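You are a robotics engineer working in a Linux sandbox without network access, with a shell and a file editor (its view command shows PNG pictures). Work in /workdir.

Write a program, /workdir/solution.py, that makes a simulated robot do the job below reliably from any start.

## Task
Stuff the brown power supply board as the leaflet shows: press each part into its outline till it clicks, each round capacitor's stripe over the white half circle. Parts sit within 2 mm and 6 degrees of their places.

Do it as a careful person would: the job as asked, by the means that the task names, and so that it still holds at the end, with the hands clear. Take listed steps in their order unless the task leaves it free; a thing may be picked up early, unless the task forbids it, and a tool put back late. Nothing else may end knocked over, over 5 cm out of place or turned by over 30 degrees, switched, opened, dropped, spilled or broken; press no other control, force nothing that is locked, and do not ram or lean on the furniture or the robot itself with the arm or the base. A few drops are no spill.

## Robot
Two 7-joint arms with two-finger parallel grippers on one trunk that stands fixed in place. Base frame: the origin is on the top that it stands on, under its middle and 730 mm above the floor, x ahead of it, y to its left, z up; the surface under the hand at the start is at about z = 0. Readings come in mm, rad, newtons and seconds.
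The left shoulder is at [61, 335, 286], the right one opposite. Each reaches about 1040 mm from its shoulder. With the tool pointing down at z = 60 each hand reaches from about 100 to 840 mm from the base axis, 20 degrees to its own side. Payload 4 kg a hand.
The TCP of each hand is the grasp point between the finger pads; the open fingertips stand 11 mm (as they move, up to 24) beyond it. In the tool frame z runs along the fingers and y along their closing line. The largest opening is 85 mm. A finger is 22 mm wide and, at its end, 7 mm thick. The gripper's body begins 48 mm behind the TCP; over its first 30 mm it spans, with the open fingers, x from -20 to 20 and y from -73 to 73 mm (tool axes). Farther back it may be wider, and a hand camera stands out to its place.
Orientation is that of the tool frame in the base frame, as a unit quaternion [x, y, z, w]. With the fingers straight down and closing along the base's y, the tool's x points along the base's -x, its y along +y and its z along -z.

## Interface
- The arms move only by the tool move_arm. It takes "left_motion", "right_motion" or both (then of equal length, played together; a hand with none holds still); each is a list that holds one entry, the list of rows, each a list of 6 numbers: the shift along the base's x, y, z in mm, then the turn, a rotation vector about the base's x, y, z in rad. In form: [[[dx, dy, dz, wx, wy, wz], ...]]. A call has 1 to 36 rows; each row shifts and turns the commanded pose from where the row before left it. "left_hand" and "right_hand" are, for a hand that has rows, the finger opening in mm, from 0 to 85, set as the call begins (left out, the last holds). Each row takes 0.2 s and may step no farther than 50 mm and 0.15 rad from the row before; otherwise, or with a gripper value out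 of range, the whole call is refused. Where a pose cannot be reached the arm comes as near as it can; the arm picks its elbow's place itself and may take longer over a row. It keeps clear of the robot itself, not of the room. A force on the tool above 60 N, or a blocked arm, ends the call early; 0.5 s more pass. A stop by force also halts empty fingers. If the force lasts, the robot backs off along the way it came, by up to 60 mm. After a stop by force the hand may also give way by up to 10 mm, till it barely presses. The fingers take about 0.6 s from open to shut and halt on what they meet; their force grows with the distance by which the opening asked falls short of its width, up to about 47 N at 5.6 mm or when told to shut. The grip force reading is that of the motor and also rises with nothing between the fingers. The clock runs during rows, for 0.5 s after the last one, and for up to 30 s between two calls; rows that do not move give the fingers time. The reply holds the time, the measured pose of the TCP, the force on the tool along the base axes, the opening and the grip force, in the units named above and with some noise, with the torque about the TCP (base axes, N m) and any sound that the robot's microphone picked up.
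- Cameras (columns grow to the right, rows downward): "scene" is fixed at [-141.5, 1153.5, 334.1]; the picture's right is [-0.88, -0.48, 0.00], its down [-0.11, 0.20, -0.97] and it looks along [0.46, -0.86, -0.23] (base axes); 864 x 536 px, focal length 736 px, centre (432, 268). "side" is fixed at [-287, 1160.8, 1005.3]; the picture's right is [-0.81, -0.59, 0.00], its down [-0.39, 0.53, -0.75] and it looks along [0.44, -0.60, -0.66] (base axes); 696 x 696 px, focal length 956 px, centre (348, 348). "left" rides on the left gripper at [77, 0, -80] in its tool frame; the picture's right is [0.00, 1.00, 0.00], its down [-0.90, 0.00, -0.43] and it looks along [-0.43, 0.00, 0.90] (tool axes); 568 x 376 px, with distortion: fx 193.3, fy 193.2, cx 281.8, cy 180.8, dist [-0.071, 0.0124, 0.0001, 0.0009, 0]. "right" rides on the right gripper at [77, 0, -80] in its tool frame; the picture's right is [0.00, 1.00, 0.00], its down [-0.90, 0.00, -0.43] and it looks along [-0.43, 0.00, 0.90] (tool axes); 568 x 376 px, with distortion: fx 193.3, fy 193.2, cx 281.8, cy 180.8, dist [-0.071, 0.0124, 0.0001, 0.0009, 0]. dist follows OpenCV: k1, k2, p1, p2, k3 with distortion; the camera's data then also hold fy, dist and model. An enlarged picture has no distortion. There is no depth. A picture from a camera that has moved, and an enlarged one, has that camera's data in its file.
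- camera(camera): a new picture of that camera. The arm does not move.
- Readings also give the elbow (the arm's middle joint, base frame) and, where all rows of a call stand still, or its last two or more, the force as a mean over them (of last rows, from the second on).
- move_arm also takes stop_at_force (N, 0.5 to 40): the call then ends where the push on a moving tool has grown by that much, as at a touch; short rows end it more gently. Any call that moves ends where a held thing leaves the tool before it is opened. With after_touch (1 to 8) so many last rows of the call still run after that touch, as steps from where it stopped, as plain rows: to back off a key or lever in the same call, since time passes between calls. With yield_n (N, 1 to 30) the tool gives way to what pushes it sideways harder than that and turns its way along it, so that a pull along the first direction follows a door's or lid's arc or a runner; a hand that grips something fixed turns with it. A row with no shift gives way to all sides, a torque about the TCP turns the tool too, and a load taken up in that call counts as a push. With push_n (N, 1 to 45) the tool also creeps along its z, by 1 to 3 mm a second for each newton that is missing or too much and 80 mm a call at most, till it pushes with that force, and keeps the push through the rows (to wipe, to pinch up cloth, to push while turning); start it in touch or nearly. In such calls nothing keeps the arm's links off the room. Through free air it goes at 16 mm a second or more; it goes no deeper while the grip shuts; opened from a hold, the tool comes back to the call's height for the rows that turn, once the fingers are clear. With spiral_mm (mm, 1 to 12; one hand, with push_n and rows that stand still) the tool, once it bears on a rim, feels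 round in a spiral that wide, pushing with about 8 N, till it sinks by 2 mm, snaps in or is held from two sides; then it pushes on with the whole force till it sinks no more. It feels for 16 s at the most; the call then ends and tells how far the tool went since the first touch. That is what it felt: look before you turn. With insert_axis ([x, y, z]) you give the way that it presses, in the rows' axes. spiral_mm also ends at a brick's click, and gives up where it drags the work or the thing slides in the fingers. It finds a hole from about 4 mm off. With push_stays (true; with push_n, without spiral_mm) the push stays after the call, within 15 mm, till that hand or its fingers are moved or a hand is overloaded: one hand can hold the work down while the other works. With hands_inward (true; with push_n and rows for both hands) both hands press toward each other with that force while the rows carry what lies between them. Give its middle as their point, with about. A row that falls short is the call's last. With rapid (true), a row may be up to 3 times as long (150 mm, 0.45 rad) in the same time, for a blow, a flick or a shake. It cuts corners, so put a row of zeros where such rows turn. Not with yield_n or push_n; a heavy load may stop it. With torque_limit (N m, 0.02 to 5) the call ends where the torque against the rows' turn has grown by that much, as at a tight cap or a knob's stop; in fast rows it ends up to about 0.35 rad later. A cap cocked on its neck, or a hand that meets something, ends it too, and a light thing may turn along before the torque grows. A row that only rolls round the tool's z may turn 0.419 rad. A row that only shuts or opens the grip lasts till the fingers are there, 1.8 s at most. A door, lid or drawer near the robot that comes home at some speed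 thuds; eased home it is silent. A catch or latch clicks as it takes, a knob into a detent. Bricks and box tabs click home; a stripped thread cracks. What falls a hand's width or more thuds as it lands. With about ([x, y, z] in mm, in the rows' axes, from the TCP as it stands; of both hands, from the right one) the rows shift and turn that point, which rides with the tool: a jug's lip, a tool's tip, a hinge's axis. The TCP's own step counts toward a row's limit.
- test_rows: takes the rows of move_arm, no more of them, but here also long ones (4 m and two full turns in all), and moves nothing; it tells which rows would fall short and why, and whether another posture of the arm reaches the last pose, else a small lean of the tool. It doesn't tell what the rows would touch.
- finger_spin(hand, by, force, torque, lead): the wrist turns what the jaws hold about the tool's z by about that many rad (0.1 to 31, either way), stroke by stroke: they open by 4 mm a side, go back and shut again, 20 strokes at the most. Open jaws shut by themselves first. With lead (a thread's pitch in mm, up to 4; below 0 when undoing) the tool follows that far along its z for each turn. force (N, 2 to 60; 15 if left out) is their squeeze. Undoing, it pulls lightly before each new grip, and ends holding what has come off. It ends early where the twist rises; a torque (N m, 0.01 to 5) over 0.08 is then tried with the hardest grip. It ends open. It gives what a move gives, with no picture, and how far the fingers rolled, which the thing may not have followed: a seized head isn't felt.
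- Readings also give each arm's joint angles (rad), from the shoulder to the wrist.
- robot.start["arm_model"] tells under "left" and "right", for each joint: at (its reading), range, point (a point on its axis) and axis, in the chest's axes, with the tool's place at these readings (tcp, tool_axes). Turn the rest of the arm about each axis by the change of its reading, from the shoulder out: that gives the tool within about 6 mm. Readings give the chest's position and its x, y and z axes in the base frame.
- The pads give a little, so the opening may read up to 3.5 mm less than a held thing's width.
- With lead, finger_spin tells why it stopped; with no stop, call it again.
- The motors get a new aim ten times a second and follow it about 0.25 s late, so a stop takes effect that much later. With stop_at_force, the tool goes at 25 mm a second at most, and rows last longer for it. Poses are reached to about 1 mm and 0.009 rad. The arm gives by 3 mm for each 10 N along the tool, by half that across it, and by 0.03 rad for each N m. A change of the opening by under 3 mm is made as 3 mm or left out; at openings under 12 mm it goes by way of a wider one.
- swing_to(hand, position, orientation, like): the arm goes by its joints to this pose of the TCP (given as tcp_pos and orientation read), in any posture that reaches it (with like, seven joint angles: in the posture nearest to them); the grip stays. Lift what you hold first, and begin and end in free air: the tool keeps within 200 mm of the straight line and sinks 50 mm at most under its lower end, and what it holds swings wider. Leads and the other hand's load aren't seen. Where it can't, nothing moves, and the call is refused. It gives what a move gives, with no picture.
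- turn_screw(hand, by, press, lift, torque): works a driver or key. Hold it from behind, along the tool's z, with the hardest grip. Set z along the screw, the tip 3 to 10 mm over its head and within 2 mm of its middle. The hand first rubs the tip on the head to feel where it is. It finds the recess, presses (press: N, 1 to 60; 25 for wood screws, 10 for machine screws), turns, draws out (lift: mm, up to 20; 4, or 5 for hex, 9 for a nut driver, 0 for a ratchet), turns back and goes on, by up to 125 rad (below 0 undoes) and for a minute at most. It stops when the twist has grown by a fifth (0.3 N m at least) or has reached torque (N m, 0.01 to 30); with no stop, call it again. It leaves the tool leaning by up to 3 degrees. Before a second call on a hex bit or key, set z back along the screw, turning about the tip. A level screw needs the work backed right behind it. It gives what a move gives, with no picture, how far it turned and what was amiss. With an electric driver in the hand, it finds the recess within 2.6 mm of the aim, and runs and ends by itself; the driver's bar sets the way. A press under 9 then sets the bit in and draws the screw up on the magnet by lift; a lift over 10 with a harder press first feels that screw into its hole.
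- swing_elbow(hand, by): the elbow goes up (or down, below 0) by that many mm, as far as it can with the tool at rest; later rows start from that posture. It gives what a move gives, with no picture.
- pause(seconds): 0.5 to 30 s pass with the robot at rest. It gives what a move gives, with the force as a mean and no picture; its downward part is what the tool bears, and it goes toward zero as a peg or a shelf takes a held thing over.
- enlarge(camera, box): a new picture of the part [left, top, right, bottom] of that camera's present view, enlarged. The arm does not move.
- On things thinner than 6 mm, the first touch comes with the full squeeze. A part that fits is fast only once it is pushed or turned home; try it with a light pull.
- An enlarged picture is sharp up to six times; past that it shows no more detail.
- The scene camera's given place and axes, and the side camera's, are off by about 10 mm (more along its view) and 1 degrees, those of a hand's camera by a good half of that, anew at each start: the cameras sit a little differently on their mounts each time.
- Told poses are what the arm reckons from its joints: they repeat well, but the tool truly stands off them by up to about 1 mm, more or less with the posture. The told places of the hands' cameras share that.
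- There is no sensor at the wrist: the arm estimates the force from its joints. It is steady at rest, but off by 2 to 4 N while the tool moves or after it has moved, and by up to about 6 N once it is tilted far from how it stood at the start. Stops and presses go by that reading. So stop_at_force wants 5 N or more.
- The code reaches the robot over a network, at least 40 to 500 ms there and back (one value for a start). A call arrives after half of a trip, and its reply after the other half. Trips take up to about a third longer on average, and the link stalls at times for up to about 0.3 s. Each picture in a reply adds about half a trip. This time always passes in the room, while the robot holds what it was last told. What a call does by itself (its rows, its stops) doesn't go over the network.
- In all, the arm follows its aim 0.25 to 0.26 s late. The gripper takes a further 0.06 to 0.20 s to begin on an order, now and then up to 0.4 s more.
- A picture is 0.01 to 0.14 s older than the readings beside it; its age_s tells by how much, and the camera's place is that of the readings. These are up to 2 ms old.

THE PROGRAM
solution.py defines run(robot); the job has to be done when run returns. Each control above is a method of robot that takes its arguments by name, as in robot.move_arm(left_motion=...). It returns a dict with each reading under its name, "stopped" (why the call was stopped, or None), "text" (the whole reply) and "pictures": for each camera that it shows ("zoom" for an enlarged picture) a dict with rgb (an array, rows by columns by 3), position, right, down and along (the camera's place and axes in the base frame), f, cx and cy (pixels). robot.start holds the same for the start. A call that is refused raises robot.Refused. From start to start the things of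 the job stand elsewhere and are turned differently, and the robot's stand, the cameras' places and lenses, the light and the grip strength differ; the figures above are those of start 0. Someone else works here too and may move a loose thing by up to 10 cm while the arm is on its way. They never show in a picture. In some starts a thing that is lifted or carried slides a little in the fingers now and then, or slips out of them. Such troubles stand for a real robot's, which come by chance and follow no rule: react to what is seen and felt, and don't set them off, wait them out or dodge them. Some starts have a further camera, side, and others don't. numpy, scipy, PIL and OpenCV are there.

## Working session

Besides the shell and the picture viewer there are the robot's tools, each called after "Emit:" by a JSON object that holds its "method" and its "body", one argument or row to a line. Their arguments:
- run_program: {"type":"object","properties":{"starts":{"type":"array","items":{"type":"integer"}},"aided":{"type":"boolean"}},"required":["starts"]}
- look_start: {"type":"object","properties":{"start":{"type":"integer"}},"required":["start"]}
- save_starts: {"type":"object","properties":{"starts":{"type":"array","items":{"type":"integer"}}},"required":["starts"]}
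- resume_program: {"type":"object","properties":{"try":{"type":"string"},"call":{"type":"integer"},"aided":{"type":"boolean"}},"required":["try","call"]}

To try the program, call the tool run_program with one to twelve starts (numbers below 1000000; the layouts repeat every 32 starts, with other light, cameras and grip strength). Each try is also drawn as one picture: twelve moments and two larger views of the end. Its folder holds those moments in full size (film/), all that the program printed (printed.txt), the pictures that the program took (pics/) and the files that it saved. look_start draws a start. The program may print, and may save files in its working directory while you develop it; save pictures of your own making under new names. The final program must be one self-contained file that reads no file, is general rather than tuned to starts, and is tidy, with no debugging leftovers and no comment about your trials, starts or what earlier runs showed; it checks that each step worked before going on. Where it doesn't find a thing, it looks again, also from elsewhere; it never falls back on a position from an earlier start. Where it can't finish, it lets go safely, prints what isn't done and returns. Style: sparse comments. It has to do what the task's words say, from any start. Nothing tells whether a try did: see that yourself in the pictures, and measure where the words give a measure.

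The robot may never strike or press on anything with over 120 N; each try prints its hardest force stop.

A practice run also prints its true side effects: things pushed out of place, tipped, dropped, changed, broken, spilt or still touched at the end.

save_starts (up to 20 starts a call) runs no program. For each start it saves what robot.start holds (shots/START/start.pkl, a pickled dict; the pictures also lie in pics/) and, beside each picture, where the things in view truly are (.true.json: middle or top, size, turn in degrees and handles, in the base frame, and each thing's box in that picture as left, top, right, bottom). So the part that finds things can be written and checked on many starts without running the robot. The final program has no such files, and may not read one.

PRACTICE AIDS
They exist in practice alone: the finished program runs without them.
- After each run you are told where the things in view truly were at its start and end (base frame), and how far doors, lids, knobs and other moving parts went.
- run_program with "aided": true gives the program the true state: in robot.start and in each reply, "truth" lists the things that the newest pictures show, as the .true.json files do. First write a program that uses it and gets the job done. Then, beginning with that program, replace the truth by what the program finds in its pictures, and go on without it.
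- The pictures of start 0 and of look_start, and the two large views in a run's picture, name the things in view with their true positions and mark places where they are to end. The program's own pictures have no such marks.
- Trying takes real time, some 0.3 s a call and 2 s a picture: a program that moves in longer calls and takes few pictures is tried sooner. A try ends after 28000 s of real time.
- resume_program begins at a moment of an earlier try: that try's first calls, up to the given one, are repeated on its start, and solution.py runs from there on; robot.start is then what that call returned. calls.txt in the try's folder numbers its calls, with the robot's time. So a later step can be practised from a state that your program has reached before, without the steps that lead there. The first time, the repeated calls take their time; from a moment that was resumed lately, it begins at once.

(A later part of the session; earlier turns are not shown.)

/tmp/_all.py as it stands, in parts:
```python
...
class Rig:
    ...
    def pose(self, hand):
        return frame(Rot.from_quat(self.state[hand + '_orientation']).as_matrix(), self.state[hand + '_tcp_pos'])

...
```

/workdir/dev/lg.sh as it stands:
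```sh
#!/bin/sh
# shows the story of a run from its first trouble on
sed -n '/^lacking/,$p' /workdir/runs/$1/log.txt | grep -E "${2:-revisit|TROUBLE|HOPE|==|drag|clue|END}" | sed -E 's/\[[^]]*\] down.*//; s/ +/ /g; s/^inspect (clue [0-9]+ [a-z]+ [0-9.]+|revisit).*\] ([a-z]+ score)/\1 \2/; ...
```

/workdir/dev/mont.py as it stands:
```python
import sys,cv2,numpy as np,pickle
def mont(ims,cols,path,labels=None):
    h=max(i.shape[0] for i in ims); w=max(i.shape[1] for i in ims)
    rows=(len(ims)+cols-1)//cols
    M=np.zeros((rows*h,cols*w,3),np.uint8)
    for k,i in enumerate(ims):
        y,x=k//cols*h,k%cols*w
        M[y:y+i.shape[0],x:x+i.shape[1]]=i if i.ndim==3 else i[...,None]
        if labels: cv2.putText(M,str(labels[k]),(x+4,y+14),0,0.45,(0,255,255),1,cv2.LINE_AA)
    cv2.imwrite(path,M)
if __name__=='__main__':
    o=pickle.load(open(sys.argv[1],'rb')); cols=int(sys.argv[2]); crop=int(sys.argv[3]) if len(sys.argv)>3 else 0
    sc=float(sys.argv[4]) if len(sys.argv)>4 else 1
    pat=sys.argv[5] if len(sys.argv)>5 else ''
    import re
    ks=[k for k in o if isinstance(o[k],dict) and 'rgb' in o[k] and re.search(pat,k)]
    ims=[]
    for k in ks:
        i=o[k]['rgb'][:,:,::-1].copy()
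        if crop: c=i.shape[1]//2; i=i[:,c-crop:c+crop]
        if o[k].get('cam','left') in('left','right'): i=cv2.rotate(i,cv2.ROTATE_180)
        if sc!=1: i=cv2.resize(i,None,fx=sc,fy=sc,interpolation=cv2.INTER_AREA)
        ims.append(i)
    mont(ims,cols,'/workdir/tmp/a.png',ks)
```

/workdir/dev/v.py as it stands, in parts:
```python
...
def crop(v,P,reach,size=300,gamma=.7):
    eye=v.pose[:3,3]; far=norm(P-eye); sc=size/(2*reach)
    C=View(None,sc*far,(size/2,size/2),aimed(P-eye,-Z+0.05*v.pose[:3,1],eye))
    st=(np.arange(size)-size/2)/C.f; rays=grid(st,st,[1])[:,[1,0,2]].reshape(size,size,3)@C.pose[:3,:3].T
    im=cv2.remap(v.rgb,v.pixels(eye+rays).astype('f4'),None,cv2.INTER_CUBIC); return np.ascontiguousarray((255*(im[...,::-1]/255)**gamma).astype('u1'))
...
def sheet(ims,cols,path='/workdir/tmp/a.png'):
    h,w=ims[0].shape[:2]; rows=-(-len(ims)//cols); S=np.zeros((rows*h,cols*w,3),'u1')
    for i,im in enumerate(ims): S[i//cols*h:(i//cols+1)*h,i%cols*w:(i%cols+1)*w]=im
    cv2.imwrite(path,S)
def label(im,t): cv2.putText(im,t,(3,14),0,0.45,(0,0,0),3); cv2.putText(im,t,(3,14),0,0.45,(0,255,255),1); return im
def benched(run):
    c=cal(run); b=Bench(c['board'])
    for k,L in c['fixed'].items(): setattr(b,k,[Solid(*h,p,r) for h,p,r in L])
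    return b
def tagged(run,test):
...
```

Emit:
{"method": "run_program", "body": {
  "starts": [16,17,18,19,20,21,64,65,66,67,69,71]
}}

```text
start 16: the program ran to its end; ended at 3249 s after 1530 calls; force stops 0; side effects: none; picture: runs/035_start16/film.png
truly, at the start (base frame, mm): short white header middle [208.0, -153.0, 5.0], turned -12.0 degrees; long cream header middle [206.0, 312.0, 5.0], turned -65.0 degrees; blue relay middle [442.0, 450.0, 8.0], turned -9.0 degrees; yellow block capacitor middle [201.0, 125.0, 6.0], turned -60.0 degrees; yellow block capacitor middle [540.0, 499.0, 6.0], turned 23.0 degrees; red dipped capacitor middle [460.0, 405.0, 6.0], turned 12.0 degrees; red dipped capacitor middle [464.0, 663.0, 6.0], turned -13.0 degrees; black round capacitor middle [207.0, 72.0, 6.0], turned -103.0 degrees; black round capacitor middle [440.0, 28.0, 6.0], turned 151.0 degrees; green round capacitor middle [187.0, 642.0, 8.0], turned 142.0 degrees; green round capacitor middle [194.0, 365.0, 8.0], turned -43.0 degrees; green round capacitor middle [158.0, 109.0, 8.0], turned 77.0 degrees; copper line choke middle [456.0, 324.0, 9.0], turned 25.0 degrees; copper line choke middle [172.0, 536.0, 9.0], turned -174.0 degrees; small teal transformer middle [273.0, 102.0, 10.0], turned 131.0 degrees; large yellow transformer middle [388.0, -195.0, 17.0], turned 127.0 degrees
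truly, at the end (base frame, mm): short white header middle [379.0, 418.0, 34.0], turned -90.0 degrees; long cream header middle [261.0, 213.0, 34.0], turned 90.0 degrees; blue relay middle [327.0, 414.0, 36.0], turned -90.0 degrees; yellow block capacitor middle [379.0, 382.0, 38.0], turned -90.0 degrees; yellow block capacitor middle [327.0, 376.0, 38.0], turned 90.0 degrees; red dipped capacitor middle [269.0, 412.0, 37.0], turned -90.0 degrees; red dipped capacitor middle [269.0, 328.0, 37.0], turned 90.0 degrees; black round capacitor middle [303.0, 242.0, 38.0], turned -91.0 degrees; black round capacitor middle [265.0, 255.0, 38.0], turned -91.0 degrees; green round capacitor middle [303.0, 207.0, 41.0], turned -90.0 degrees; green round capacitor middle [339.0, 207.0, 41.0], turned -90.0 degrees; green round capacitor middle [339.0, 242.0, 41.0], turned -90.0 degrees; copper line choke middle [327.0, 336.0, 40.0], turned -90.0 degrees; copper line choke middle [377.0, 341.0, 40.0], turned -89.0 degrees; small teal transformer middle [269.0, 290.0, 38.0], turned -90.0 degrees; large yellow transformer middle [324.0, 287.0, 43.0], turned -90.0 degrees
All parts are seated.

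start 17: the program ran to its end; ended at 3670 s after 1623 calls; force stops 0; side effects: none; picture: runs/035_start17/film.png
truly, at the start (base frame, mm): short white header middle [167.0, 74.0, 5.0], turned -85.0 degrees; long cream header middle [582.0, 374.0, 5.0], turned 52.0 degrees; blue relay middle [201.0, 508.0, 8.0], turned 146.0 degrees; yellow block capacitor middle [332.0, -321.0, 6.0], turned -168.0 degrees; yellow block capacitor middle [209.0, 344.0, 6.0], turned 33.0 degrees; red dipped capacitor middle [443.0, 203.0, 6.0], turned -22.0 degrees; red dipped capacitor middle [267.0, 587.0, 6.0], turned 1.0 degrees; black round capacitor middle [316.0, -272.0, 6.0], turned -100.0 degrees; black round capacitor middle [133.0, 157.0, 6.0], turned 106.0 degrees; green round capacitor middle [160.0, 267.0, 8.0], turned 58.0 degrees; green round capacitor middle [537.0, 451.0, 8.0], turned 38.0 degrees; green round capacitor middle [411.0, -297.0, 8.0], turned -77.0 degrees; copper line choke middle [145.0, 326.0, 9.0], turned 44.0 degrees; copper line choke middle [508.0, 526.0, 9.0], turned 144.0 degrees; small teal transformer middle [530.0, -126.0, 10.0], turned 91.0 degrees; large yellow transformer middle [242.0, -292.0, 17.0], turned 168.0 degrees
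truly, at the end (base frame, mm): short white header middle [379.0, 318.0, 34.0], turned 90.0 degrees; long cream header middle [261.0, 113.0, 34.0], turned 90.0 degrees; blue relay middle [327.0, 314.0, 36.0], turned -90.0 degrees; yellow block capacitor middle [379.0, 282.0, 38.0], turned 90.0 degrees; yellow block capacitor middle [327.0, 276.0, 38.0], turned -90.0 degrees; red dipped capacitor middle [269.0, 312.0, 37.0], turned 90.0 degrees; red dipped capacitor middle [269.0, 228.0, 37.0], turned 90.0 degrees; black round capacitor middle [265.0, 155.0, 38.0], turned -88.0 degrees; black round capacitor middle [303.0, 142.0, 38.0], turned -91.0 degrees; green round capacitor middle [339.0, 107.0, 41.0], turned -91.0 degrees; green round capacitor middle [339.0, 142.0, 41.0], turned -92.0 degrees; green round capacitor middle [303.0, 107.0, 41.0], turned -90.0 degrees; copper line choke middle [327.0, 236.0, 40.0], turned 90.0 degrees; copper line choke middle [377.0, 241.0, 40.0], turned 90.0 degrees; small teal transformer middle [269.0, 190.0, 38.0], turned -90.0 degrees; large yellow transformer middle [324.0, 187.0, 43.0], turned -90.0 degrees
All parts are seated.

start 18: the program ran to its end; ended at 4419 s after 1851 calls; force stops 0; side effects: none; picture: runs/035_start18/film.png
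truly, at the start (base frame, mm): short white header middle [421.0, 289.0, 5.0], turned 142.0 degrees; long cream header middle [411.0, 674.0, 5.0], turned -155.0 degrees; blue relay middle [362.0, 452.0, 8.0], turned -178.0 degrees; yellow block capacitor middle [140.0, 147.0, 6.0], turned -135.0 degrees; yellow block capacitor middle [167.0, 552.0, 6.0], turned 74.0 degrees; red dipped capacitor middle [267.0, 573.0, 23.0], turned -41.0 degrees; red dipped capacitor middle [462.0, 238.0, 6.0], turned 88.0 degrees; black round capacitor middle [374.0, -151.0, 9.0], turned -68.0 degrees; black round capacitor middle [589.0, -55.0, 6.0], turned -135.0 degrees; green round capacitor middle [148.0, 404.0, 8.0], turned 7.0 degrees; green round capacitor middle [196.0, 400.0, 8.0], turned -63.0 degrees; green round capacitor middle [222.0, 157.0, 8.0], turned -50.0 degrees; copper line choke middle [456.0, 406.0, 9.0], turned -175.0 degrees; copper line choke middle [349.0, 632.0, 9.0], turned 124.0 degrees; small teal transformer middle [366.0, 157.0, 10.0], turned -51.0 degrees; large yellow transformer middle [348.0, 83.0, 17.0], turned -134.0 degrees
truly, at the end (base frame, mm): short white header middle [379.0, 418.0, 34.0], turned 90.0 degrees; long cream header middle [261.0, 213.0, 34.0], turned 90.0 degrees; blue relay middle [327.0, 414.0, 36.0], turned -90.0 degrees; yellow block capacitor middle [327.0, 376.0, 38.0], turned -90.0 degrees; yellow block capacitor middle [379.0, 382.0, 38.0], turned -90.0 degrees; red dipped capacitor middle [269.0, 328.0, 37.0], turned -91.0 degrees; red dipped capacitor middle [269.0, 412.0, 37.0], turned -90.0 degrees; black round capacitor middle [265.0, 255.0, 38.0], turned -90.0 degrees; black round capacitor middle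 [303.0, 242.0, 38.0], turned -90.0 degrees; green round capacitor middle [303.0, 207.0, 41.0], turned -89.0 degrees; green round capacitor middle [339.0, 207.0, 41.0], turned -90.0 degrees; green round capacitor middle [339.0, 242.0, 41.0], turned -91.0 degrees; copper line choke middle [377.0, 341.0, 40.0], turned 90.0 degrees; copper line choke middle [327.0, 336.0, 40.0], turned -90.0 degrees; small teal transformer middle [269.0, 290.0, 38.0], turned -90.0 degrees; large yellow transformer middle [324.0, 287.0, 43.0], turned -90.0 degrees
All parts are seated.

start 19: the program ran to its end; ended at 2993 s after 1473 calls; force stops 0; side effects: none; picture: runs/035_start19/film.png
truly, at the start (base frame, mm): short white header middle [666.0, -56.0, 5.0], turned -168.0 degrees; long cream header middle [87.0, 407.0, 5.0], turned -175.0 degrees; blue relay middle [476.0, 281.0, 8.0], turned 81.0 degrees; yellow block capacitor middle [135.0, -165.0, 6.0], turned 92.0 degrees; yellow block capacitor middle [561.0, 503.0, 6.0], turned -73.0 degrees; red dipped capacitor middle [521.0, 610.0, 6.0], turned 117.0 degrees; red dipped capacitor middle [256.0, 669.0, 6.0], turned -43.0 degrees; black round capacitor middle [359.0, 94.0, 6.0], turned 48.0 degrees; black round capacitor middle [479.0, -188.0, 6.0], turned -178.0 degrees; green round capacitor middle [451.0, 639.0, 8.0], turned -65.0 degrees; green round capacitor middle [157.0, 331.0, 8.0], turned 85.0 degrees; green round capacitor middle [440.0, 193.0, 8.0], turned 69.0 degrees; copper line choke middle [207.0, 356.0, 9.0], turned -122.0 degrees; copper line choke middle [393.0, 653.0, 9.0], turned 50.0 degrees; small teal transformer middle [549.0, -24.0, 10.0], turned -151.0 degrees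; large yellow transformer middle [423.0, 56.0, 17.0], turned 16.0 degrees
truly, at the end (base frame, mm): short white header middle [379.0, 418.0, 34.0], turned -90.0 degrees; long cream header middle [261.0, 213.0, 34.0], turned 91.0 degrees; blue relay middle [327.0, 414.0, 36.0], turned -90.0 degrees; yellow block capacitor middle [379.0, 382.0, 38.0], turned -90.0 degrees; yellow block capacitor middle [327.0, 376.0, 38.0], turned -90.0 degrees; red dipped capacitor middle [269.0, 412.0, 37.0], turned -90.0 degrees; red dipped capacitor middle [269.0, 328.0, 37.0], turned 90.0 degrees; black round capacitor middle [303.0, 242.0, 38.0], turned -89.0 degrees; black round capacitor middle [265.0, 255.0, 38.0], turned -91.0 degrees; green round capacitor middle [339.0, 207.0, 41.0], turned -91.0 degrees; green round capacitor middle [303.0, 207.0, 41.0], turned -90.0 degrees; green round capacitor middle [339.0, 242.0, 41.0], turned -90.0 degrees; copper line choke middle [327.0, 336.0, 40.0], turned -91.0 degrees; copper line choke middle [377.0, 341.0, 40.0], turned -90.0 degrees; small teal transformer middle [269.0, 290.0, 38.0], turned -90.0 degrees; large yellow transformer middle [324.0, 287.0, 43.0], turned -90.0 degrees
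All parts are seated.

start 20: the program ran to its end; ended at 3693 s after 1491 calls; force stops 0; side effects: none; picture: runs/035_start20/film.png
truly, at the start (base frame, mm): short white header middle [388.0, 162.0, 5.0], turned -22.0 degrees; long cream header middle [221.0, 576.0, 19.0], turned 73.0 degrees; blue relay middle [503.0, 529.0, 10.0], turned 164.0 degrees; yellow block capacitor middle [545.0, -127.0, 6.0], turned -25.0 degrees; yellow block capacitor middle [362.0, 704.0, 6.0], turned 171.0 degrees; red dipped capacitor middle [408.0, 669.0, 6.0], turned -125.0 degrees; red dipped capacitor middle [427.0, 444.0, 6.0], turned 8.0 degrees; black round capacitor middle [352.0, 99.0, 6.0], turned 56.0 degrees; black round capacitor middle [290.0, 143.0, 6.0], turned -1.0 degrees; green round capacitor middle [425.0, 289.0, 8.0], turned -24.0 degrees; green round capacitor middle [150.0, 445.0, 8.0], turned 33.0 degrees; green round capacitor middle [213.0, 51.0, 8.0], turned 118.0 degrees; copper line choke middle [203.0, 265.0, 9.0], turned 93.0 degrees; copper line choke middle [472.0, 369.0, 9.0], turned 173.0 degrees; small teal transformer middle [472.0, 224.0, 10.0], turned -135.0 degrees; large yellow transformer middle [598.0, -108.0, 17.0], turned -71.0 degrees
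truly, at the end (base frame, mm): short white header middle [379.0, 418.0, 34.0], turned 90.0 degrees; long cream header middle [261.0, 213.0, 34.0], turned -90.0 degrees; blue relay middle [327.0, 414.0, 36.0], turned -89.0 degrees; yellow block capacitor middle [379.0, 382.0, 38.0], turned -90.0 degrees; yellow block capacitor middle [327.0, 376.0, 38.0], turned 90.0 degrees; red dipped capacitor middle [269.0, 412.0, 37.0], turned -90.0 degrees; red dipped capacitor middle [269.0, 328.0, 37.0], turned 89.0 degrees; black round capacitor middle [265.0, 255.0, 38.0], turned -91.0 degrees; black round capacitor middle [303.0, 242.0, 38.0], turned -90.0 degrees; green round capacitor middle [303.0, 207.0, 41.0], turned -90.0 degrees; green round capacitor middle [339.0, 207.0, 41.0], turned -90.0 degrees; green round capacitor middle [339.0, 242.0, 41.0], turned -90.0 degrees; copper line choke middle [327.0, 336.0, 40.0], turned -89.0 degrees; copper line choke middle [377.0, 341.0, 40.0], turned -90.0 degrees; small teal transformer middle [269.0, 290.0, 38.0], turned -90.0 degrees; large yellow transformer middle [324.0, 287.0, 43.0], turned -90.0 degrees
All parts are seated.

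start 21: the program ran to its end; ended at 4026 s after 1902 calls; force stops 1, the hardest at 60 N; side effects: none; picture: runs/035_start21/film.png
truly, at the start (base frame, mm): long cream header middle [104.0, 530.0, 5.0], turned 27.0 degrees; blue relay middle [336.0, 617.0, 8.0], turned -59.0 degrees; yellow block capacitor middle [188.0, 18.0, 6.0], turned 120.0 degrees; yellow block capacitor middle [390.0, 260.0, 6.0], turned -45.0 degrees; red dipped capacitor middle [177.0, 627.0, 6.0], turned 178.0 degrees; red dipped capacitor middle [189.0, 402.0, 7.0], turned 159.0 degrees; black round capacitor middle [405.0, -4.0, 6.0], turned 164.0 degrees; black round capacitor middle [262.0, 109.0, 6.0], turned -121.0 degrees; green round capacitor middle [185.0, 595.0, 8.0], turned 125.0 degrees; green round capacitor middle [400.0, 402.0, 8.0], turned -177.0 degrees; green round capacitor middle [473.0, -198.0, 8.0], turned -104.0 degrees; copper line choke middle [449.0, 581.0, 9.0], turned 121.0 degrees; copper line choke middle [367.0, 572.0, 9.0], turned -171.0 degrees; small teal transformer middle [272.0, 44.0, 10.0], turned 129.0 degrees; large yellow transformer middle [393.0, 59.0, 17.0], turned -167.0 degrees; finned heat sink middle [146.0, 128.0, 8.0], turned 178.0 degrees
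truly, at the end (base frame, mm): short white header middle [329.0, 368.0, 34.0], turned -90.0 degrees; long cream header middle [211.0, 163.0, 34.0], turned 90.0 degrees; blue relay middle [277.0, 364.0, 36.0], turned -90.0 degrees; yellow block capacitor middle [277.0, 326.0, 38.0], turned 91.0 degrees; yellow block capacitor middle [329.0, 332.0, 38.0], turned -90.0 degrees; red dipped capacitor middle [219.0, 278.0, 37.0], turned -90.0 degrees; red dipped capacitor middle [219.0, 362.0, 37.0], turned 90.0 degrees; black round capacitor middle [215.0, 205.0, 38.0], turned -91.0 degrees; black round capacitor middle [253.0, 192.0, 38.0], turned -90.0 degrees; green round capacitor middle [289.0, 157.0, 41.0], turned -92.0 degrees; green round capacitor middle [253.0, 157.0, 41.0], turned -89.0 degrees; green round capacitor middle [289.0, 192.0, 41.0], turned -91.0 degrees; copper line choke middle [327.0, 291.0, 40.0], turned 90.0 degrees; copper line choke middle [277.0, 286.0, 40.0], turned 90.0 degrees; small teal transformer middle [219.0, 240.0, 38.0], turned -90.0 degrees; large yellow transformer middle [274.0, 237.0, 43.0], turned -90.0 degrees
All parts are seated.

start 64: the program ran to its end; ended at 3528 s after 1587 calls; force stops 0; side effects: none; picture: runs/035_start64/film.png
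truly, at the start (base frame, mm): short white header middle [471.0, 91.0, 5.0], turned 161.0 degrees; long cream header middle [501.0, 638.0, 5.0], turned -60.0 degrees; blue relay middle [475.0, 388.0, 8.0], turned -77.0 degrees; yellow block capacitor middle [44.0, 121.0, 6.0], turned 131.0 degrees; yellow block capacitor middle [159.0, 610.0, 6.0], turned -60.0 degrees; red dipped capacitor middle [571.0, 512.0, 6.0], turned 27.0 degrees; red dipped capacitor middle [474.0, 250.0, 6.0], turned 77.0 degrees; black round capacitor middle [658.0, -79.0, 6.0], turned 160.0 degrees; black round capacitor middle [307.0, 121.0, 6.0], turned 84.0 degrees; green round capacitor middle [184.0, 338.0, 8.0], turned 54.0 degrees; green round capacitor middle [520.0, 492.0, 8.0], turned 177.0 degrees; green round capacitor middle [186.0, 123.0, 8.0], turned 1.0 degrees; copper line choke middle [341.0, 456.0, 17.0], turned -172.0 degrees; copper line choke middle [438.0, 411.0, 9.0], turned 97.0 degrees; small teal transformer middle [444.0, 198.0, 10.0], turned 122.0 degrees; large yellow transformer middle [146.0, 224.0, 17.0], turned 108.0 degrees
truly, at the end (base frame, mm): short white header middle [379.0, 418.0, 34.0], turned -90.0 degrees; long cream header middle [261.0, 213.0, 34.0], turned 90.0 degrees; blue relay middle [327.0, 414.0, 36.0], turned -89.0 degrees; yellow block capacitor middle [379.0, 382.0, 38.0], turned -91.0 degrees; yellow block capacitor middle [327.0, 376.0, 38.0], turned 90.0 degrees; red dipped capacitor middle [269.0, 328.0, 37.0], turned 90.0 degrees; red dipped capacitor middle [269.0, 412.0, 37.0], turned 90.0 degrees; black round capacitor middle [303.0, 242.0, 38.0], turned -90.0 degrees; black round capacitor middle [265.0, 255.0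, 38.0], turned -90.0 degrees; green round capacitor middle [303.0, 207.0, 41.0], turned -90.0 degrees; green round capacitor middle [339.0, 207.0, 41.0], turned -91.0 degrees; green round capacitor middle [339.0, 242.0, 41.0], turned -89.0 degrees; copper line choke middle [327.0, 336.0, 40.0], turned -90.0 degrees; copper line choke middle [377.0, 341.0, 40.0], turned -90.0 degrees; small teal transformer middle [269.0, 290.0, 38.0], turned -90.0 degrees; large yellow transformer middle [324.0, 287.0, 43.0], turned -90.0 degrees
All parts are seated.

start 65: the program ran to its end; ended at 4145 s after 1735 calls; force stops 0; side effects: none; picture: runs/035_start65/film.png
truly, at the start (base frame, mm): short white header middle [255.0, 101.0, 5.0], turned 55.0 degrees; long cream header middle [179.0, 575.0, 5.0], turned 140.0 degrees; blue relay middle [490.0, 660.0, 8.0], turned 18.0 degrees; yellow block capacitor middle [94.0, -16.0, 6.0], turned -31.0 degrees; yellow block capacitor middle [173.0, 382.0, 6.0], turned -105.0 degrees; red dipped capacitor middle [429.0, 268.0, 6.0], turned -5.0 degrees; red dipped capacitor middle [573.0, 545.0, 6.0], turned -171.0 degrees; black round capacitor middle [172.0, 227.0, 6.0], turned 39.0 degrees; black round capacitor middle [427.0, 55.0, 6.0], turned 152.0 degrees; green round capacitor middle [451.0, 428.0, 8.0], turned 108.0 degrees; green round capacitor middle [188.0, 514.0, 8.0], turned 61.0 degrees; green round capacitor middle [534.0, -124.0, 8.0], turned 158.0 degrees; copper line choke middle [476.0, 400.0, 9.0], turned -76.0 degrees; copper line choke middle [438.0, 168.0, 9.0], turned 61.0 degrees; small teal transformer middle [518.0, -62.0, 10.0], turned 72.0 degrees; large yellow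 transformer middle [362.0, -175.0, 17.0], turned -111.0 degrees
truly, at the end (base frame, mm): short white header middle [379.0, 418.0, 34.0], turned -91.0 degrees; long cream header middle [261.0, 213.0, 34.0], turned 90.0 degrees; blue relay middle [327.0, 414.0, 36.0], turned -89.0 degrees; yellow block capacitor middle [327.0, 376.0, 38.0], turned -89.0 degrees; yellow block capacitor middle [379.0, 382.0, 38.0], turned 90.0 degrees; red dipped capacitor middle [269.0, 328.0, 37.0], turned 91.0 degrees; red dipped capacitor middle [269.0, 412.0, 37.0], turned -90.0 degrees; black round capacitor middle [303.0, 242.0, 38.0], turned -90.0 degrees; black round capacitor middle [265.0, 255.0, 38.0], turned -92.0 degrees; green round capacitor middle [303.0, 207.0, 41.0], turned -89.0 degrees; green round capacitor middle [339.0, 207.0, 41.0], turned -90.0 degrees; green round capacitor middle [339.0, 242.0, 41.0], turned -90.0 degrees; copper line choke middle [327.0, 336.0, 40.0], turned 90.0 degrees; copper line choke middle [377.0, 341.0, 40.0], turned -90.0 degrees; small teal transformer middle [269.0, 290.0, 38.0], turned -91.0 degrees; large yellow transformer middle [324.0, 287.0, 43.0], turned -91.0 degrees
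All parts are seated.

start 66: the program ran to its end; ended at 2751 s after 1326 calls; force stops 0; side effects: none; picture: runs/035_start66/film.png
truly, at the start (base frame, mm): short white header middle [397.0, -9.0, 5.0], turned 99.0 degrees; long cream header middle [450.0, 329.0, 5.0], turned 4.0 degrees; blue relay middle [195.0, 538.0, 8.0], turned -165.0 degrees; yellow block capacitor middle [135.0, 106.0, 6.0], turned 119.0 degrees; yellow block capacitor middle [394.0, 59.0, 6.0], turned -171.0 degrees; red dipped capacitor middle [379.0, 518.0, 6.0], turned 176.0 degrees; red dipped capacitor middle [431.0, 258.0, 6.0], turned 112.0 degrees; black round capacitor middle [145.0, -289.0, 6.0], turned 133.0 degrees; black round capacitor middle [382.0, -286.0, 6.0], turned 11.0 degrees; green round capacitor middle [464.0, 141.0, 8.0], turned -146.0 degrees; green round capacitor middle [202.0, 273.0, 8.0], turned -123.0 degrees; green round capacitor middle [306.0, -276.0, 8.0], turned -99.0 degrees; copper line choke middle [526.0, 410.0, 9.0], turned 54.0 degrees; copper line choke middle [300.0, 559.0, 9.0], turned 38.0 degrees; small teal transformer middle [551.0, -177.0, 10.0], turned 29.0 degrees; large yellow transformer middle [314.0, 22.0, 17.0], turned 19.0 degrees
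truly, at the end (base frame, mm): short white header middle [379.0, 318.0, 34.0], turned 90.0 degrees; long cream header middle [261.0, 113.0, 34.0], turned -89.0 degrees; blue relay middle [327.0, 314.0, 36.0], turned -90.0 degrees; yellow block capacitor middle [327.0, 276.0, 38.0], turned 89.0 degrees; yellow block capacitor middle [379.0, 282.0, 38.0], turned 90.0 degrees; red dipped capacitor middle [269.0, 312.0, 37.0], turned 89.0 degrees; red dipped capacitor middle [269.0, 228.0, 37.0], turned 90.0 degrees; black round capacitor middle [265.0, 155.0, 38.0], turned -91.0 degrees; black round capacitor middle [303.0, 142.0, 38.0], turned -90.0 degrees; green round capacitor middle [339.0, 142.0, 41.0], turned -87.0 degrees; green round capacitor middle [339.0, 107.0, 41.0], turned -90.0 degrees; green round capacitor middle [303.0, 107.0, 41.0], turned -90.0 degrees; copper line choke middle [377.0, 241.0, 40.0], turned -90.0 degrees; copper line choke middle [327.0, 236.0, 40.0], turned -90.0 degrees; small teal transformer middle [269.0, 190.0, 38.0], turned -90.0 degrees; large yellow transformer middle [324.0, 187.0, 43.0], turned -90.0 degrees
All parts are seated.

start 67: the program ran to its end; ended at 2725 s after 1281 calls; force stops 0; side effects: none; picture: runs/035_start67/film.png
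truly, at the start (base frame, mm): short white header middle [157.0, 107.0, 5.0], turned 45.0 degrees; long cream header middle [414.0, 637.0, 5.0], turned 15.0 degrees; blue relay middle [153.0, 577.0, 8.0], turned -131.0 degrees; yellow block capacitor middle [420.0, -176.0, 6.0], turned 59.0 degrees; yellow block capacitor middle [427.0, 273.0, 6.0], turned -77.0 degrees; red dipped capacitor middle [115.0, 406.0, 6.0], turned 130.0 degrees; red dipped capacitor middle [193.0, 282.0, 6.0], turned -157.0 degrees; black round capacitor middle [398.0, 133.0, 6.0], turned 42.0 degrees; black round capacitor middle [226.0, 118.0, 6.0], turned 146.0 degrees; green round capacitor middle [346.0, 660.0, 8.0], turned -97.0 degrees; green round capacitor middle [164.0, 377.0, 8.0], turned -139.0 degrees; green round capacitor middle [477.0, -180.0, 8.0], turned -137.0 degrees; copper line choke middle [524.0, 579.0, 9.0], turned -20.0 degrees; copper line choke middle [465.0, 413.0, 9.0], turned -33.0 degrees; small teal transformer middle [427.0, 56.0, 10.0], turned 115.0 degrees; large yellow transformer middle [95.0, 198.0, 17.0], turned -174.0 degrees
truly, at the end (base frame, mm): short white header middle [379.0, 418.0, 34.0], turned -90.0 degrees; long cream header middle [261.0, 213.0, 34.0], turned 90.0 degrees; blue relay middle [327.0, 414.0, 36.0], turned -89.0 degrees; yellow block capacitor middle [379.0, 382.0, 38.0], turned -90.0 degrees; yellow block capacitor middle [327.0, 376.0, 38.0], turned -90.0 degrees; red dipped capacitor middle [269.0, 328.0, 37.0], turned 89.0 degrees; red dipped capacitor middle [269.0, 412.0, 37.0], turned 89.0 degrees; black round capacitor middle [265.0, 255.0, 38.0], turned -91.0 degrees; black round capacitor middle [303.0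, 242.0, 38.0], turned -90.0 degrees; green round capacitor middle [339.0, 207.0, 41.0], turned -92.0 degrees; green round capacitor middle [303.0, 207.0, 41.0], turned -90.0 degrees; green round capacitor middle [339.0, 242.0, 41.0], turned -91.0 degrees; copper line choke middle [327.0, 336.0, 40.0], turned -90.0 degrees; copper line choke middle [377.0, 341.0, 40.0], turned 90.0 degrees; small teal transformer middle [269.0, 290.0, 38.0], turned -90.0 degrees; large yellow transformer middle [324.0, 287.0, 43.0], turned -90.0 degrees
All parts are seated.

start 69: the program ran to its end; ended at 3019 s after 1490 calls; force stops 0; side effects: none; picture: runs/035_start69/film.png
truly, at the start (base frame, mm): short white header middle [98.0, 129.0, 5.0], turned 178.0 degrees; long cream header middle [259.0, 769.0, 5.0], turned 7.0 degrees; blue relay middle [431.0, 476.0, 8.0], turned -66.0 degrees; yellow block capacitor middle [464.0, 359.0, 6.0], turned 171.0 degrees; yellow block capacitor middle [594.0, 595.0, 6.0], turned -67.0 degrees; red dipped capacitor middle [575.0, 652.0, 6.0], turned -102.0 degrees; red dipped capacitor middle [114.0, 495.0, 6.0], turned -2.0 degrees; black round capacitor middle [417.0, 260.0, 6.0], turned -106.0 degrees; black round capacitor middle [159.0, 369.0, 6.0], turned 130.0 degrees; green round capacitor middle [369.0, 741.0, 8.0], turned -97.0 degrees; green round capacitor middle [148.0, 557.0, 8.0], turned 85.0 degrees; green round capacitor middle [420.0, -52.0, 12.0], turned -127.0 degrees; copper line choke middle [520.0, 731.0, 9.0], turned -123.0 degrees; copper line choke middle [475.0, 307.0, 9.0], turned -82.0 degrees; small teal transformer middle [182.0, 315.0, 10.0], turned -18.0 degrees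; large yellow transformer middle [313.0, 188.0, 17.0], turned 157.0 degrees
truly, at the end (base frame, mm): short white header middle [379.0, 518.0, 34.0], turned -89.0 degrees; long cream header middle [261.0, 313.0, 34.0], turned 90.0 degrees; blue relay middle [327.0, 514.0, 36.0], turned -90.0 degrees; yellow block capacitor middle [379.0, 482.0, 38.0], turned -90.0 degrees; yellow block capacitor middle [327.0, 476.0, 38.0], turned -90.0 degrees; red dipped capacitor middle [269.0, 512.0, 37.0], turned -90.0 degrees; red dipped capacitor middle [269.0, 428.0, 37.0], turned -90.0 degrees; black round capacitor middle [303.0, 342.0, 38.0], turned -91.0 degrees; black round capacitor middle [265.0, 355.0, 38.0], turned -89.0 degrees; green round capacitor middle [339.0, 307.0, 41.0], turned -90.0 degrees; green round capacitor middle [339.0, 342.0, 41.0], turned -90.0 degrees; green round capacitor middle [303.0, 307.0, 41.0], turned -90.0 degrees; copper line choke middle [327.0, 436.0, 40.0], turned 90.0 degrees; copper line choke middle [377.0, 441.0, 40.0], turned -91.0 degrees; small teal transformer middle [269.0, 390.0, 38.0], turned -89.0 degrees; large yellow transformer middle [324.0, 387.0, 43.0], turned -90.0 degrees
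All parts are seated.

start 71: the program ran to its end; ended at 3880 s after 1927 calls; force stops 0; side effects: none; picture: runs/035_start71/film.png
truly, at the start (base frame, mm): short white header middle [83.0, -3.0, 5.0], turned 93.0 degrees; long cream header middle [123.0, 645.0, 5.0], turned -170.0 degrees; blue relay middle [451.0, 550.0, 10.0], turned -85.0 degrees; yellow block capacitor middle [342.0, 242.0, 6.0], turned -8.0 degrees; yellow block capacitor middle [94.0, 591.0, 6.0], turned 31.0 degrees; red dipped capacitor middle [412.0, 752.0, 6.0], turned -47.0 degrees; red dipped capacitor middle [489.0, 509.0, 6.0], turned 55.0 degrees; black round capacitor middle [489.0, 177.0, 6.0], turned 44.0 degrees; black round capacitor middle [198.0, 239.0, 6.0], turned 72.0 degrees; green round capacitor middle [504.0, 753.0, 8.0], turned -75.0 degrees; green round capacitor middle [145.0, 582.0, 8.0], turned 23.0 degrees; green round capacitor middle [426.0, 201.0, 8.0], turned 138.0 degrees; copper line choke middle [346.0, 749.0, 9.0], turned -14.0 degrees; copper line choke middle [185.0, 476.0, 9.0], turned 120.0 degrees; small teal transformer middle [340.0, 129.0, 10.0], turned 106.0 degrees; large yellow transformer middle [167.0, 300.0, 17.0], turned 113.0 degrees
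truly, at the end (base frame, mm): short white header middle [379.0, 518.0, 34.0], turned -90.0 degrees; long cream header middle [261.0, 313.0, 34.0], turned 90.0 degrees; blue relay middle [327.0, 514.0, 36.0], turned -89.0 degrees; yellow block capacitor middle [379.0, 482.0, 38.0], turned -90.0 degrees; yellow block capacitor middle [327.0, 476.0, 38.0], turned 90.0 degrees; red dipped capacitor middle [269.0, 512.0, 37.0], turned -90.0 degrees; red dipped capacitor middle [269.0, 428.0, 37.0], turned 90.0 degrees; black round capacitor middle [303.0, 342.0, 38.0], turned -90.0 degrees; black round capacitor middle [265.0, 355.0, 38.0], turned -91.0 degrees; green round capacitor middle [339.0, 342.0, 41.0], turned -89.0 degrees; green round capacitor middle [339.0, 307.0, 41.0], turned -89.0 degrees; green round capacitor middle [303.0, 307.0, 41.0], turned -91.0 degrees; copper line choke middle [377.0, 441.0, 40.0], turned 90.0 degrees; copper line choke middle [327.0, 436.0, 40.0], turned -90.0 degrees; small teal transformer middle [269.0, 390.0, 38.0], turned -90.0 degrees; large yellow transformer middle [324.0, 387.0, 43.0], turned -90.0 degrees
All parts are seated.
```

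```bash
cd /workdir; for s in 16 17 18 19 20 21 64 65 66 67 69 71; do echo "--- $s $(grep ^lacking runs/035_start$s/log.txt | cut -c1-80)"; dev/lg.sh 035_start$s "TROUBLE|HOPE|drag|SNAG|pull|seated False" | cut -c1-100 | sed 's/TROUBLE //' | paste -sd';' ; done; grep -n "60 N\|above\|blocked\|backed" runs/035_start21/trace.txt | cut -c1-420
```

```text
--- 16 lacking [] # 390 t 797.7
2744 a part cannot be seated as it is held;2881 a part cannot be seated as it is held;2949 a part slipped out
--- 17 lacking [] # 336 t 684.0
1535 the right arm was SLIP;2173 a part slipped out;2716 the left arm was SLIP;3009 a part slipped out;3496 a part cannot be seated as it is held
--- 18 lacking ['black'] # 509 t 1239.6
SNAG [ 0. -0.1 0.2] [0. 0. 1.]; pull 20 [-0.4 -0.1 1.3] [ -2.2 1.8 -16.1]; pull 20 [0.4 0.4 7.5] [1. 1.8 0.6];3337 the left arm was SLIP;3542 the left arm was SLIP
--- 19 lacking [] # 378 t 709.1
seated False score 0.98 lead 0.98 [ 0.23 -0.66 0.19] 1.6 twist -0.1 #1404
--- 20 lacking ['large'] # 400 t 976.0
SNAG [-0.1 0.1 0.4] [0. 0. 1.]; pull 20 [-0.1 0.5 1.7] [ 4. 3.3 -14.5]; pull 20 [-0.2 -0.8 9.3] [ 0.4 0.7 -0.8];2600 the left arm finds no free way;2600 the right arm finds no free way
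--- 21 lacking [] # 379 t 743.2
drag red [188.13 400.23 6.66] right [ 0.94 -0.34 -0. ];drag red [184.35 397.28 5.87] right [ 0.94 -0.34 -0. ];drag red [210.36 393.91 6.2 ] right [ 1. 0. -0.];SNAG [-0.2 1.6 4.1] [0. 0. 1.]; pull 20 [-0.7 -1.1 3.9] [-0.1 4.9 3.5]; pull 20 [-0.4 -1.9 8. ] [0.5 1.9 0.1];drag red [242.88 396.35 6.12] right [ 0.94 -0.34 -0. ];drag red [267.55 394.35 5.99] right [ 1. 0. -0.];drag red [300.33 395.58 5.67] right [ 0.94 -0.34 -0. ];drag red [329.32 390.18 5.68] left [-1. 0. -0.];drag red [294.42 390.65 5.45] right [ 1. 0. -0.];drag red [298.87 391.42 5.55] right [ 1. 0. -0.];drag red [312.47 392.92 5.78] right [-1. 0. -0.];drag red [279.81 394.18 5.66] right [ 1. 0. -0.];SNAG [ 0. 1.2 18.1] [0. 0.42 0.91]; pull 20 [-23. 0.7 23.8] [-1.1 0.7 -2.1]
--- 64 lacking [] # 360 t 737.5
1394 a part cannot be seated as it is held;2049 the right arm was SLIP;2556 a grip missed;2866 a held part is not made out
--- 65 lacking [] # 388 t 885.5
996 the right arm was SLIP;1898 a part does not lie as it did;2818 the left arm was SLIP;2972 the right arm was SLIP;3180 the right arm was SLIP;3382 a part slipped out;3562 a part does not lie as it did;3960 the left arm was SLIP
--- 66 lacking [] # 336 t 646.1
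seated False score 1.05 lead 0.28 [-0.9 -0.44 0.2 ] 2.7 twist -2.7 #795
--- 67 lacking [] # 342 t 644.9
1142 a grip missed
--- 69 lacking [] # 348 t 664.6
1213 the right arm was SLIP
--- 71 lacking [] # 362 t 671.4
759 the right arm was SLIP;996 the right arm was SLIP;1437 the left hand does not get near: stopped in row 2 (left hand): the held thing left the ;1674 the left arm was SLIP;1848 the left hand does not get near: stopped in row 4 (left hand): the held thing left the ;2331 the right arm was SLIP;2404 the right arm was SLIP;2610 a part does not lie as it did;2661 a part does not lie as it did;3565 a part cannot be seated as it is held;3773 a part slipped out
423:594 1197.7 move_arm right 13 [ 32.89 -11.97  -0.     0.     0.     0.  ] {'push_n': 7, 'stop_at_force': 20} [198.1, 401.3, 38.3] [0.8, 1.5, 0.1] 0.0 stopped in row 6 (right hand): the force on the tool passed its limit at 60 N (the readings are from after the stop); the commanded pose is now the measured one []
```

```bash
cd /workdir && export OMP_NUM_THREADS=1 OPENBLAS_NUM_THREADS=1; ls runs/035_start16/film | tr '\n' ' '; ls runs/035_start16/pics | tail -4; for s in 16 17 18 19 20 21 64 65 66 67 69 71; do echo "$s: $(grep ^seated runs/035_start$s/log.txt | tail -3 | sed -E 's/ +/ /g; s/seated //; s/lead [0-9.]+ //; s/#.*//' | paste -sd'|')"; done
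```

```text
00_0s.png 01_81s.png 02_137s.png 03_282s.png 04_550s.png 05_846s.png 06_1049s.png 07_1441s.png 08_1970s.png 09_2555s.png 10_2832s.png 11_3249s.png 996_zoom.json
996_zoom.png
997_zoom.json
997_zoom.png
16: True score 1.62 [ 1.27 0.75 -0.05] 1.2 twist 1.0 |True score 0.98 [ 1.13 -0.55 -0.12] 0.6 twist 0.3 |True score 0.91 [-0.23 0.28 -0.12] 0.5 twist 0.4 
17: True score 1.39 [0.14 0.09 0.03] 0.3 twist -0.3 |True score 0.70 [ 0.41 0.25 -0.02] 1.0 twist -0.3 |True score 0.66 [-0.51 0.24 -0.03] 0.4 twist -0.0 
18: True score 1.57 [ 0.22 -0.02 -0.18] 0.3 twist 0.2 |True score 0.97 [-0.93 0.13 -0.07] 1.4 twist -0.5 |True score 1.08 [0.3 0.01 0. ] 0.6 twist -0.6 
19: True score 1.64 [-1.33 0.72 0.31] 0.6 twist 0.5 |False score 0.98 [ 0.23 -0.66 0.19] 1.6 twist -0.1 |True score 1.05 [-0.12 -0.26 0.05] 1.6 twist -0.5 
20: True score 1.62 [-0.2 0.55 0.16] 0.2 twist 0.1 |True score 0.72 [0.12 0.11 0.04] 0.8 twist 0.5 |True score 0.95 [ 0.22 0.09 -0.1 ] 0.6 twist 0.1 
21: True score 1.41 [-0.08 -0.25 0.14] 0.6 twist 0.6 |True score 1.01 [-0.13 0.09 -0.06] 0.7 twist -0.4 |True score 1.01 [ 0.02 -0.02 -0.05] 0.7 twist -0.3 
64: True score 1.31 [-1.13 -0.25 -0.21] 0.2 twist -0.1 |True score 1.03 [ 0.11 -0.45 -0.14] 0.8 twist 0.4 |True score 0.83 [-0. -0.55 -0.07] 0.3 twist -0.0 
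65: True score 1.50 [ 0.08 -0.49 0.07] 0.3 twist -0.1 |True score 0.89 [-0. 0. 0.08] 0.6 twist -0.2 |True score 0.93 [-0.41 0.05 -0.04] 1.4 twist -0.5 
66: True score 1.43 [-0.38 0.37 -0.02] 0.7 twist 0.7 |True score 0.77 [-1.05 -0.11 -0.01] 1.2 twist -0.3 |True score 0.98 [-0.31 -0.15 -0.18] 0.7 twist 0.3 
67: True score 1.56 [-0.53 -0.1 0.15] 0.5 twist -0.5 |True score 0.85 [-0.11 -0.22 0.07] 0.9 twist 0.2 |True score 0.94 [ 0.39 -0.09 0.01] 0.5 twist -0.5 
69: True score 1.50 [ 0.06 -0.07 -0.22] 1.8 twist -0.1 |True score 0.63 [-0.15 0.07 0.02] 0.6 twist -0.5 |True score 0.72 [-0.04 0.15 -0.04] 0.3 twist 0.1 
71: True score 1.72 [-0.06 0.02 0.07] 0.4 twist 0.4 |True score 0.92 [ 0.28 -0.62 0.3 ] 1.4 twist 0.1 |True score 0.92 [ 0.87 -0.37 0.25] 1.2 twist -0.0 
```

```bash
cd /workdir && export OMP_NUM_THREADS=1 OPENBLAS_NUM_THREADS=1; awk '/^drag/{f=1} f' runs/035_start21/log.txt | grep -E "^drag|^inspect|^==|SNAG|slide|pull|^grip|TROUBLE" | head -48 | sed -E 's/ +/ /g; s/^inspect revisit \[.red.\] \[[^]]*\]//' | cut -c1-150; awk '$1>=590 && $1<=596' runs/035_start21/trace.txt | cut -c1-190
cat > tmp/q8.py <<'E'
exec(open('/workdir/dev/v.py').read())
run='035_start21'; b=benched(run); print(b.board[:3,3])
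V=tagged(run,lambda d: d['tag']=='revisit' and 560<d['n']<900 or d['tag'].startswith('clue') and d['tag'].split()[2]=='red')
ims=[]
for k,x in V.items():
    for v in x:
        c=v.pose[:3,3]; w=v.pose[:3,:3]@np.r_[(np.array([284,188])-v.centre)/v.f,1]; P=c+w*(6-c[2])/w[2]
        if abs(P[1]-398)<25: ims.append(label(crop(v,P,42,240),'%d %d %d'%(v.n,P[0],P[1])))
print(len(ims)); sheet(ims[:6]+ims[6::2][:14],5)
E
python3 tmp/q8.py
```

```text
drag red [188.13 400.23 6.66] right [ 0.94 -0.34 -0. ]
 red score 0.95 lead 0.25 3 [184.35 397.28 5.87] [ 0.01 1. -0. ] 1231
drag red [184.35 397.28 5.87] right [ 0.94 -0.34 -0. ]
 red score 0.90 lead 0.16 3 [210.36 393.91 6.2 ] [ 0.01 1. -0.01] 1284
== ('red', -18, -52) 1286 red [219.23 362.01 40.01] right move cost 4.2 w 11.4 gap 4.5 [ 0. -1. 0.] down [ 0. 0.26 -0.97]
grip right 11.4 11.9 46.4 [0.6 1.2 1.1]
 red score 1.00 lead 0.21 3 [ 366.89 -123.18 18.91] [0. 1. 0.03] 1343
== ('red', -18, -52) 1344 red [ 366.89 -123.18 18.91] left give cost 2.1 w 22.8 gap 4.5 [1. 0. 0.] down [-0.03 -0.01 -1. ]
grip left 22.8 22.8 45.9 [2.6 1. 2.1]
grip right 11.4 11.9 45.6 [1.2 2.2 0.8]
drag red [210.36 393.91 6.2 ] right [ 1. 0. -0.]
 red score 0.91 lead 0.17 3 [242.88 396.35 6.12] [ 0.01 1. -0.02] 1471
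== ('red', -102, -52) 1473 relay [277.23 363.97 38.23] right move cost 4.3 w 15.8 gap 4.5 [0. 1. 0.] down [ 0. 0.26 -0.97]
grip right 15.8 15.5 45.9 [1.8 1.8 1.4]
SNAG [-0.2 1.6 4.1] [0. 0. 1.]
 pull 20 [-0.7 -1.1 3.9] [-0.1 4.9 3.5]
 pull 20 [-0.4 -1.9 8. ] [0.5 1.9 0.1]
inspect revisit ['relay'] [ 380. -120.03 24.95] relay score 1.03 lead 0.03 4 [ 379.9 -120.68 24.99] [-0. -0.01 1. ] 1543
drag red [242.88 396.35 6.12] right [ 0.94 -0.34 -0. ]
 red score 0.96 lead 0.16 3 [267.55 394.35 5.99] [ 0.02 1. -0.01] 1589
drag red [267.55 394.35 5.99] right [ 1. 0. -0.]
 red score 0.97 lead 0.14 3 [300.33 395.58 5.67] [-0. 1. -0.01] 1638
== ('red', -102, -52) 1640 short [329.23 367.93 36.37] left move cost 4.1 w 10.0 gap 4.5 [0. 1. 0.] down [ 0. -0. -1.]
grip left 10.0 9.6 45.7 [-0.8 1. 4.3]
inspect revisit ['short'] [340. 19.97 10.07] short score 1.03 lead 0.39 3 [339.04 17.98 5.22] [ 0.01 -1. -0.02] 1697
drag red [300.33 395.58 5.67] right [ 0.94 -0.34 -0. ]
 red score 0.96 lead 0.15 3 [329.32 390.18 5.68] [ 0.02 1. -0.03] 1745
drag red [329.32 390.18 5.68] left [-1. 0. -0.]
 red score 0.19 lead 0.04 3 [294.87 392.42 3.58] [0.05 0.44 0.89] 1785
inspect clue 1 red 1.77 291.6 397.6 11.0 ['red'] [291.58 397.65 11. ] red score 0.77 lead 0.06 3 [294.42 390.65 5.45] [-0. 1. -0.02] 1815
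drag red [294.42 390.65 5.45] right [ 1. 0. -0.]
 red score 0.94 lead 0.15 3 [298.87 391.42 5.55] [-0. 1. -0.01] 1873
drag red [298.87 391.42 5.55] right [ 1. 0. -0.]
 red score 0.88 lead 0.09 3 [312.47 392.92 5.78] [-0.01 1. -0.02] 1917
drag red [312.47 392.92 5.78] right [-1. 0. -0.]
 red score 0.41 lead 0.04 3 [279.63 391.21 6.84] [ 0.06 -0.79 0.61] 1964
inspect clue 1 red 3.05 277.1 403.5 11.0 ['red'] [277.08 403.48 11. ] red score 0.92 lead 0.14 3 [279.81 394.18 5.66] [-0.01 1. -0.02] 1996
drag red [279.81 394.18 5.66] right [ 1. 0. -0.]
 red score 0.95 lead 0.22 3 [311.43 396.64 5.69] [-0.01 1. -0.01] 2052
== ('red', -102, -52) 2054 red [311.43 396.64 5.69] left move cost 21.8 w 25.3 gap 4.5 [ 0.96 0.01 -0.27] down [-0. -0.26 -0.97]
grip left 25.3 22.8 45.7 [-0.8 2.2 1.4]
SNAG [ 0. 1.2 18.1] [0. 0.42 0.91]
 slide [25. -0.02 0. ] [ 0. 0.9 18.3]
 slide [-25. 0.02 -0. ] [-0.9 0.9 18.4]
 slide [-50. 0.04 -0. ] [-3.3 1.3 17.9]
 slide [-75. 0.05 -0. ] [-5.8 0.5 18.5]
 slide [-100. 0.07 -0. ] [-10.3 1. 18.2]
 slide [-125. 0.09 -0. ] [-21.7 1.1 18.2]
590 1189.3 swing_to right 1 [0 0 0 0 0 0] {} [188.2, 404.7, 110.4] [1.8, 0.4, 0.3] 0.0 None []
591 1192.2 move_arm right 4 [  0.49  -0.51 -45.49  -0.     0.     0.  ] {'stop_at_force': 14} [189.2, 403.6, 64.3] [0.9, 1.6, 0.8] 0.0 None []
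592 1194.4 move_arm right 8 [ -0.51   0.59 -29.39  -0.    -0.01  -0.  ] {'stop_at_force': 7} [189.6, 404.3, 39.2] [1.6, 0.4, 5.9] 0.0 None []
593 1195.9 move_arm right 4 [0. 0. 0. 0. 0. 0.] {'push_n': 7} [189.5, 404.3, 39.1] [1.5, -0.6, 7.4] 0.0 None []
594 1197.7 move_arm right 13 [ 32.89 -11.97  -0.     0.     0.     0.  ] {'push_n': 7, 'stop_at_force': 20} [198.1, 401.3, 38.3] [0.8, 1.5, 0.1] 0.0 stopped in row 6 (right hand): the force 
595 1199.5 move_arm right 6 [ 0.    0.   86.46  0.    0.    0.  ] {} [197.7, 400.9, 125.0] [0.3, 2.1, 1.5] 0.0 None []
596 1203.9 swing_to right 1 [0 0 0 0 0 0] {} [517.9, -25.1, 208.5] [0.5, 1.5, 1.3] 0.0 None []
[271.16 259.97  30.36]
30
```

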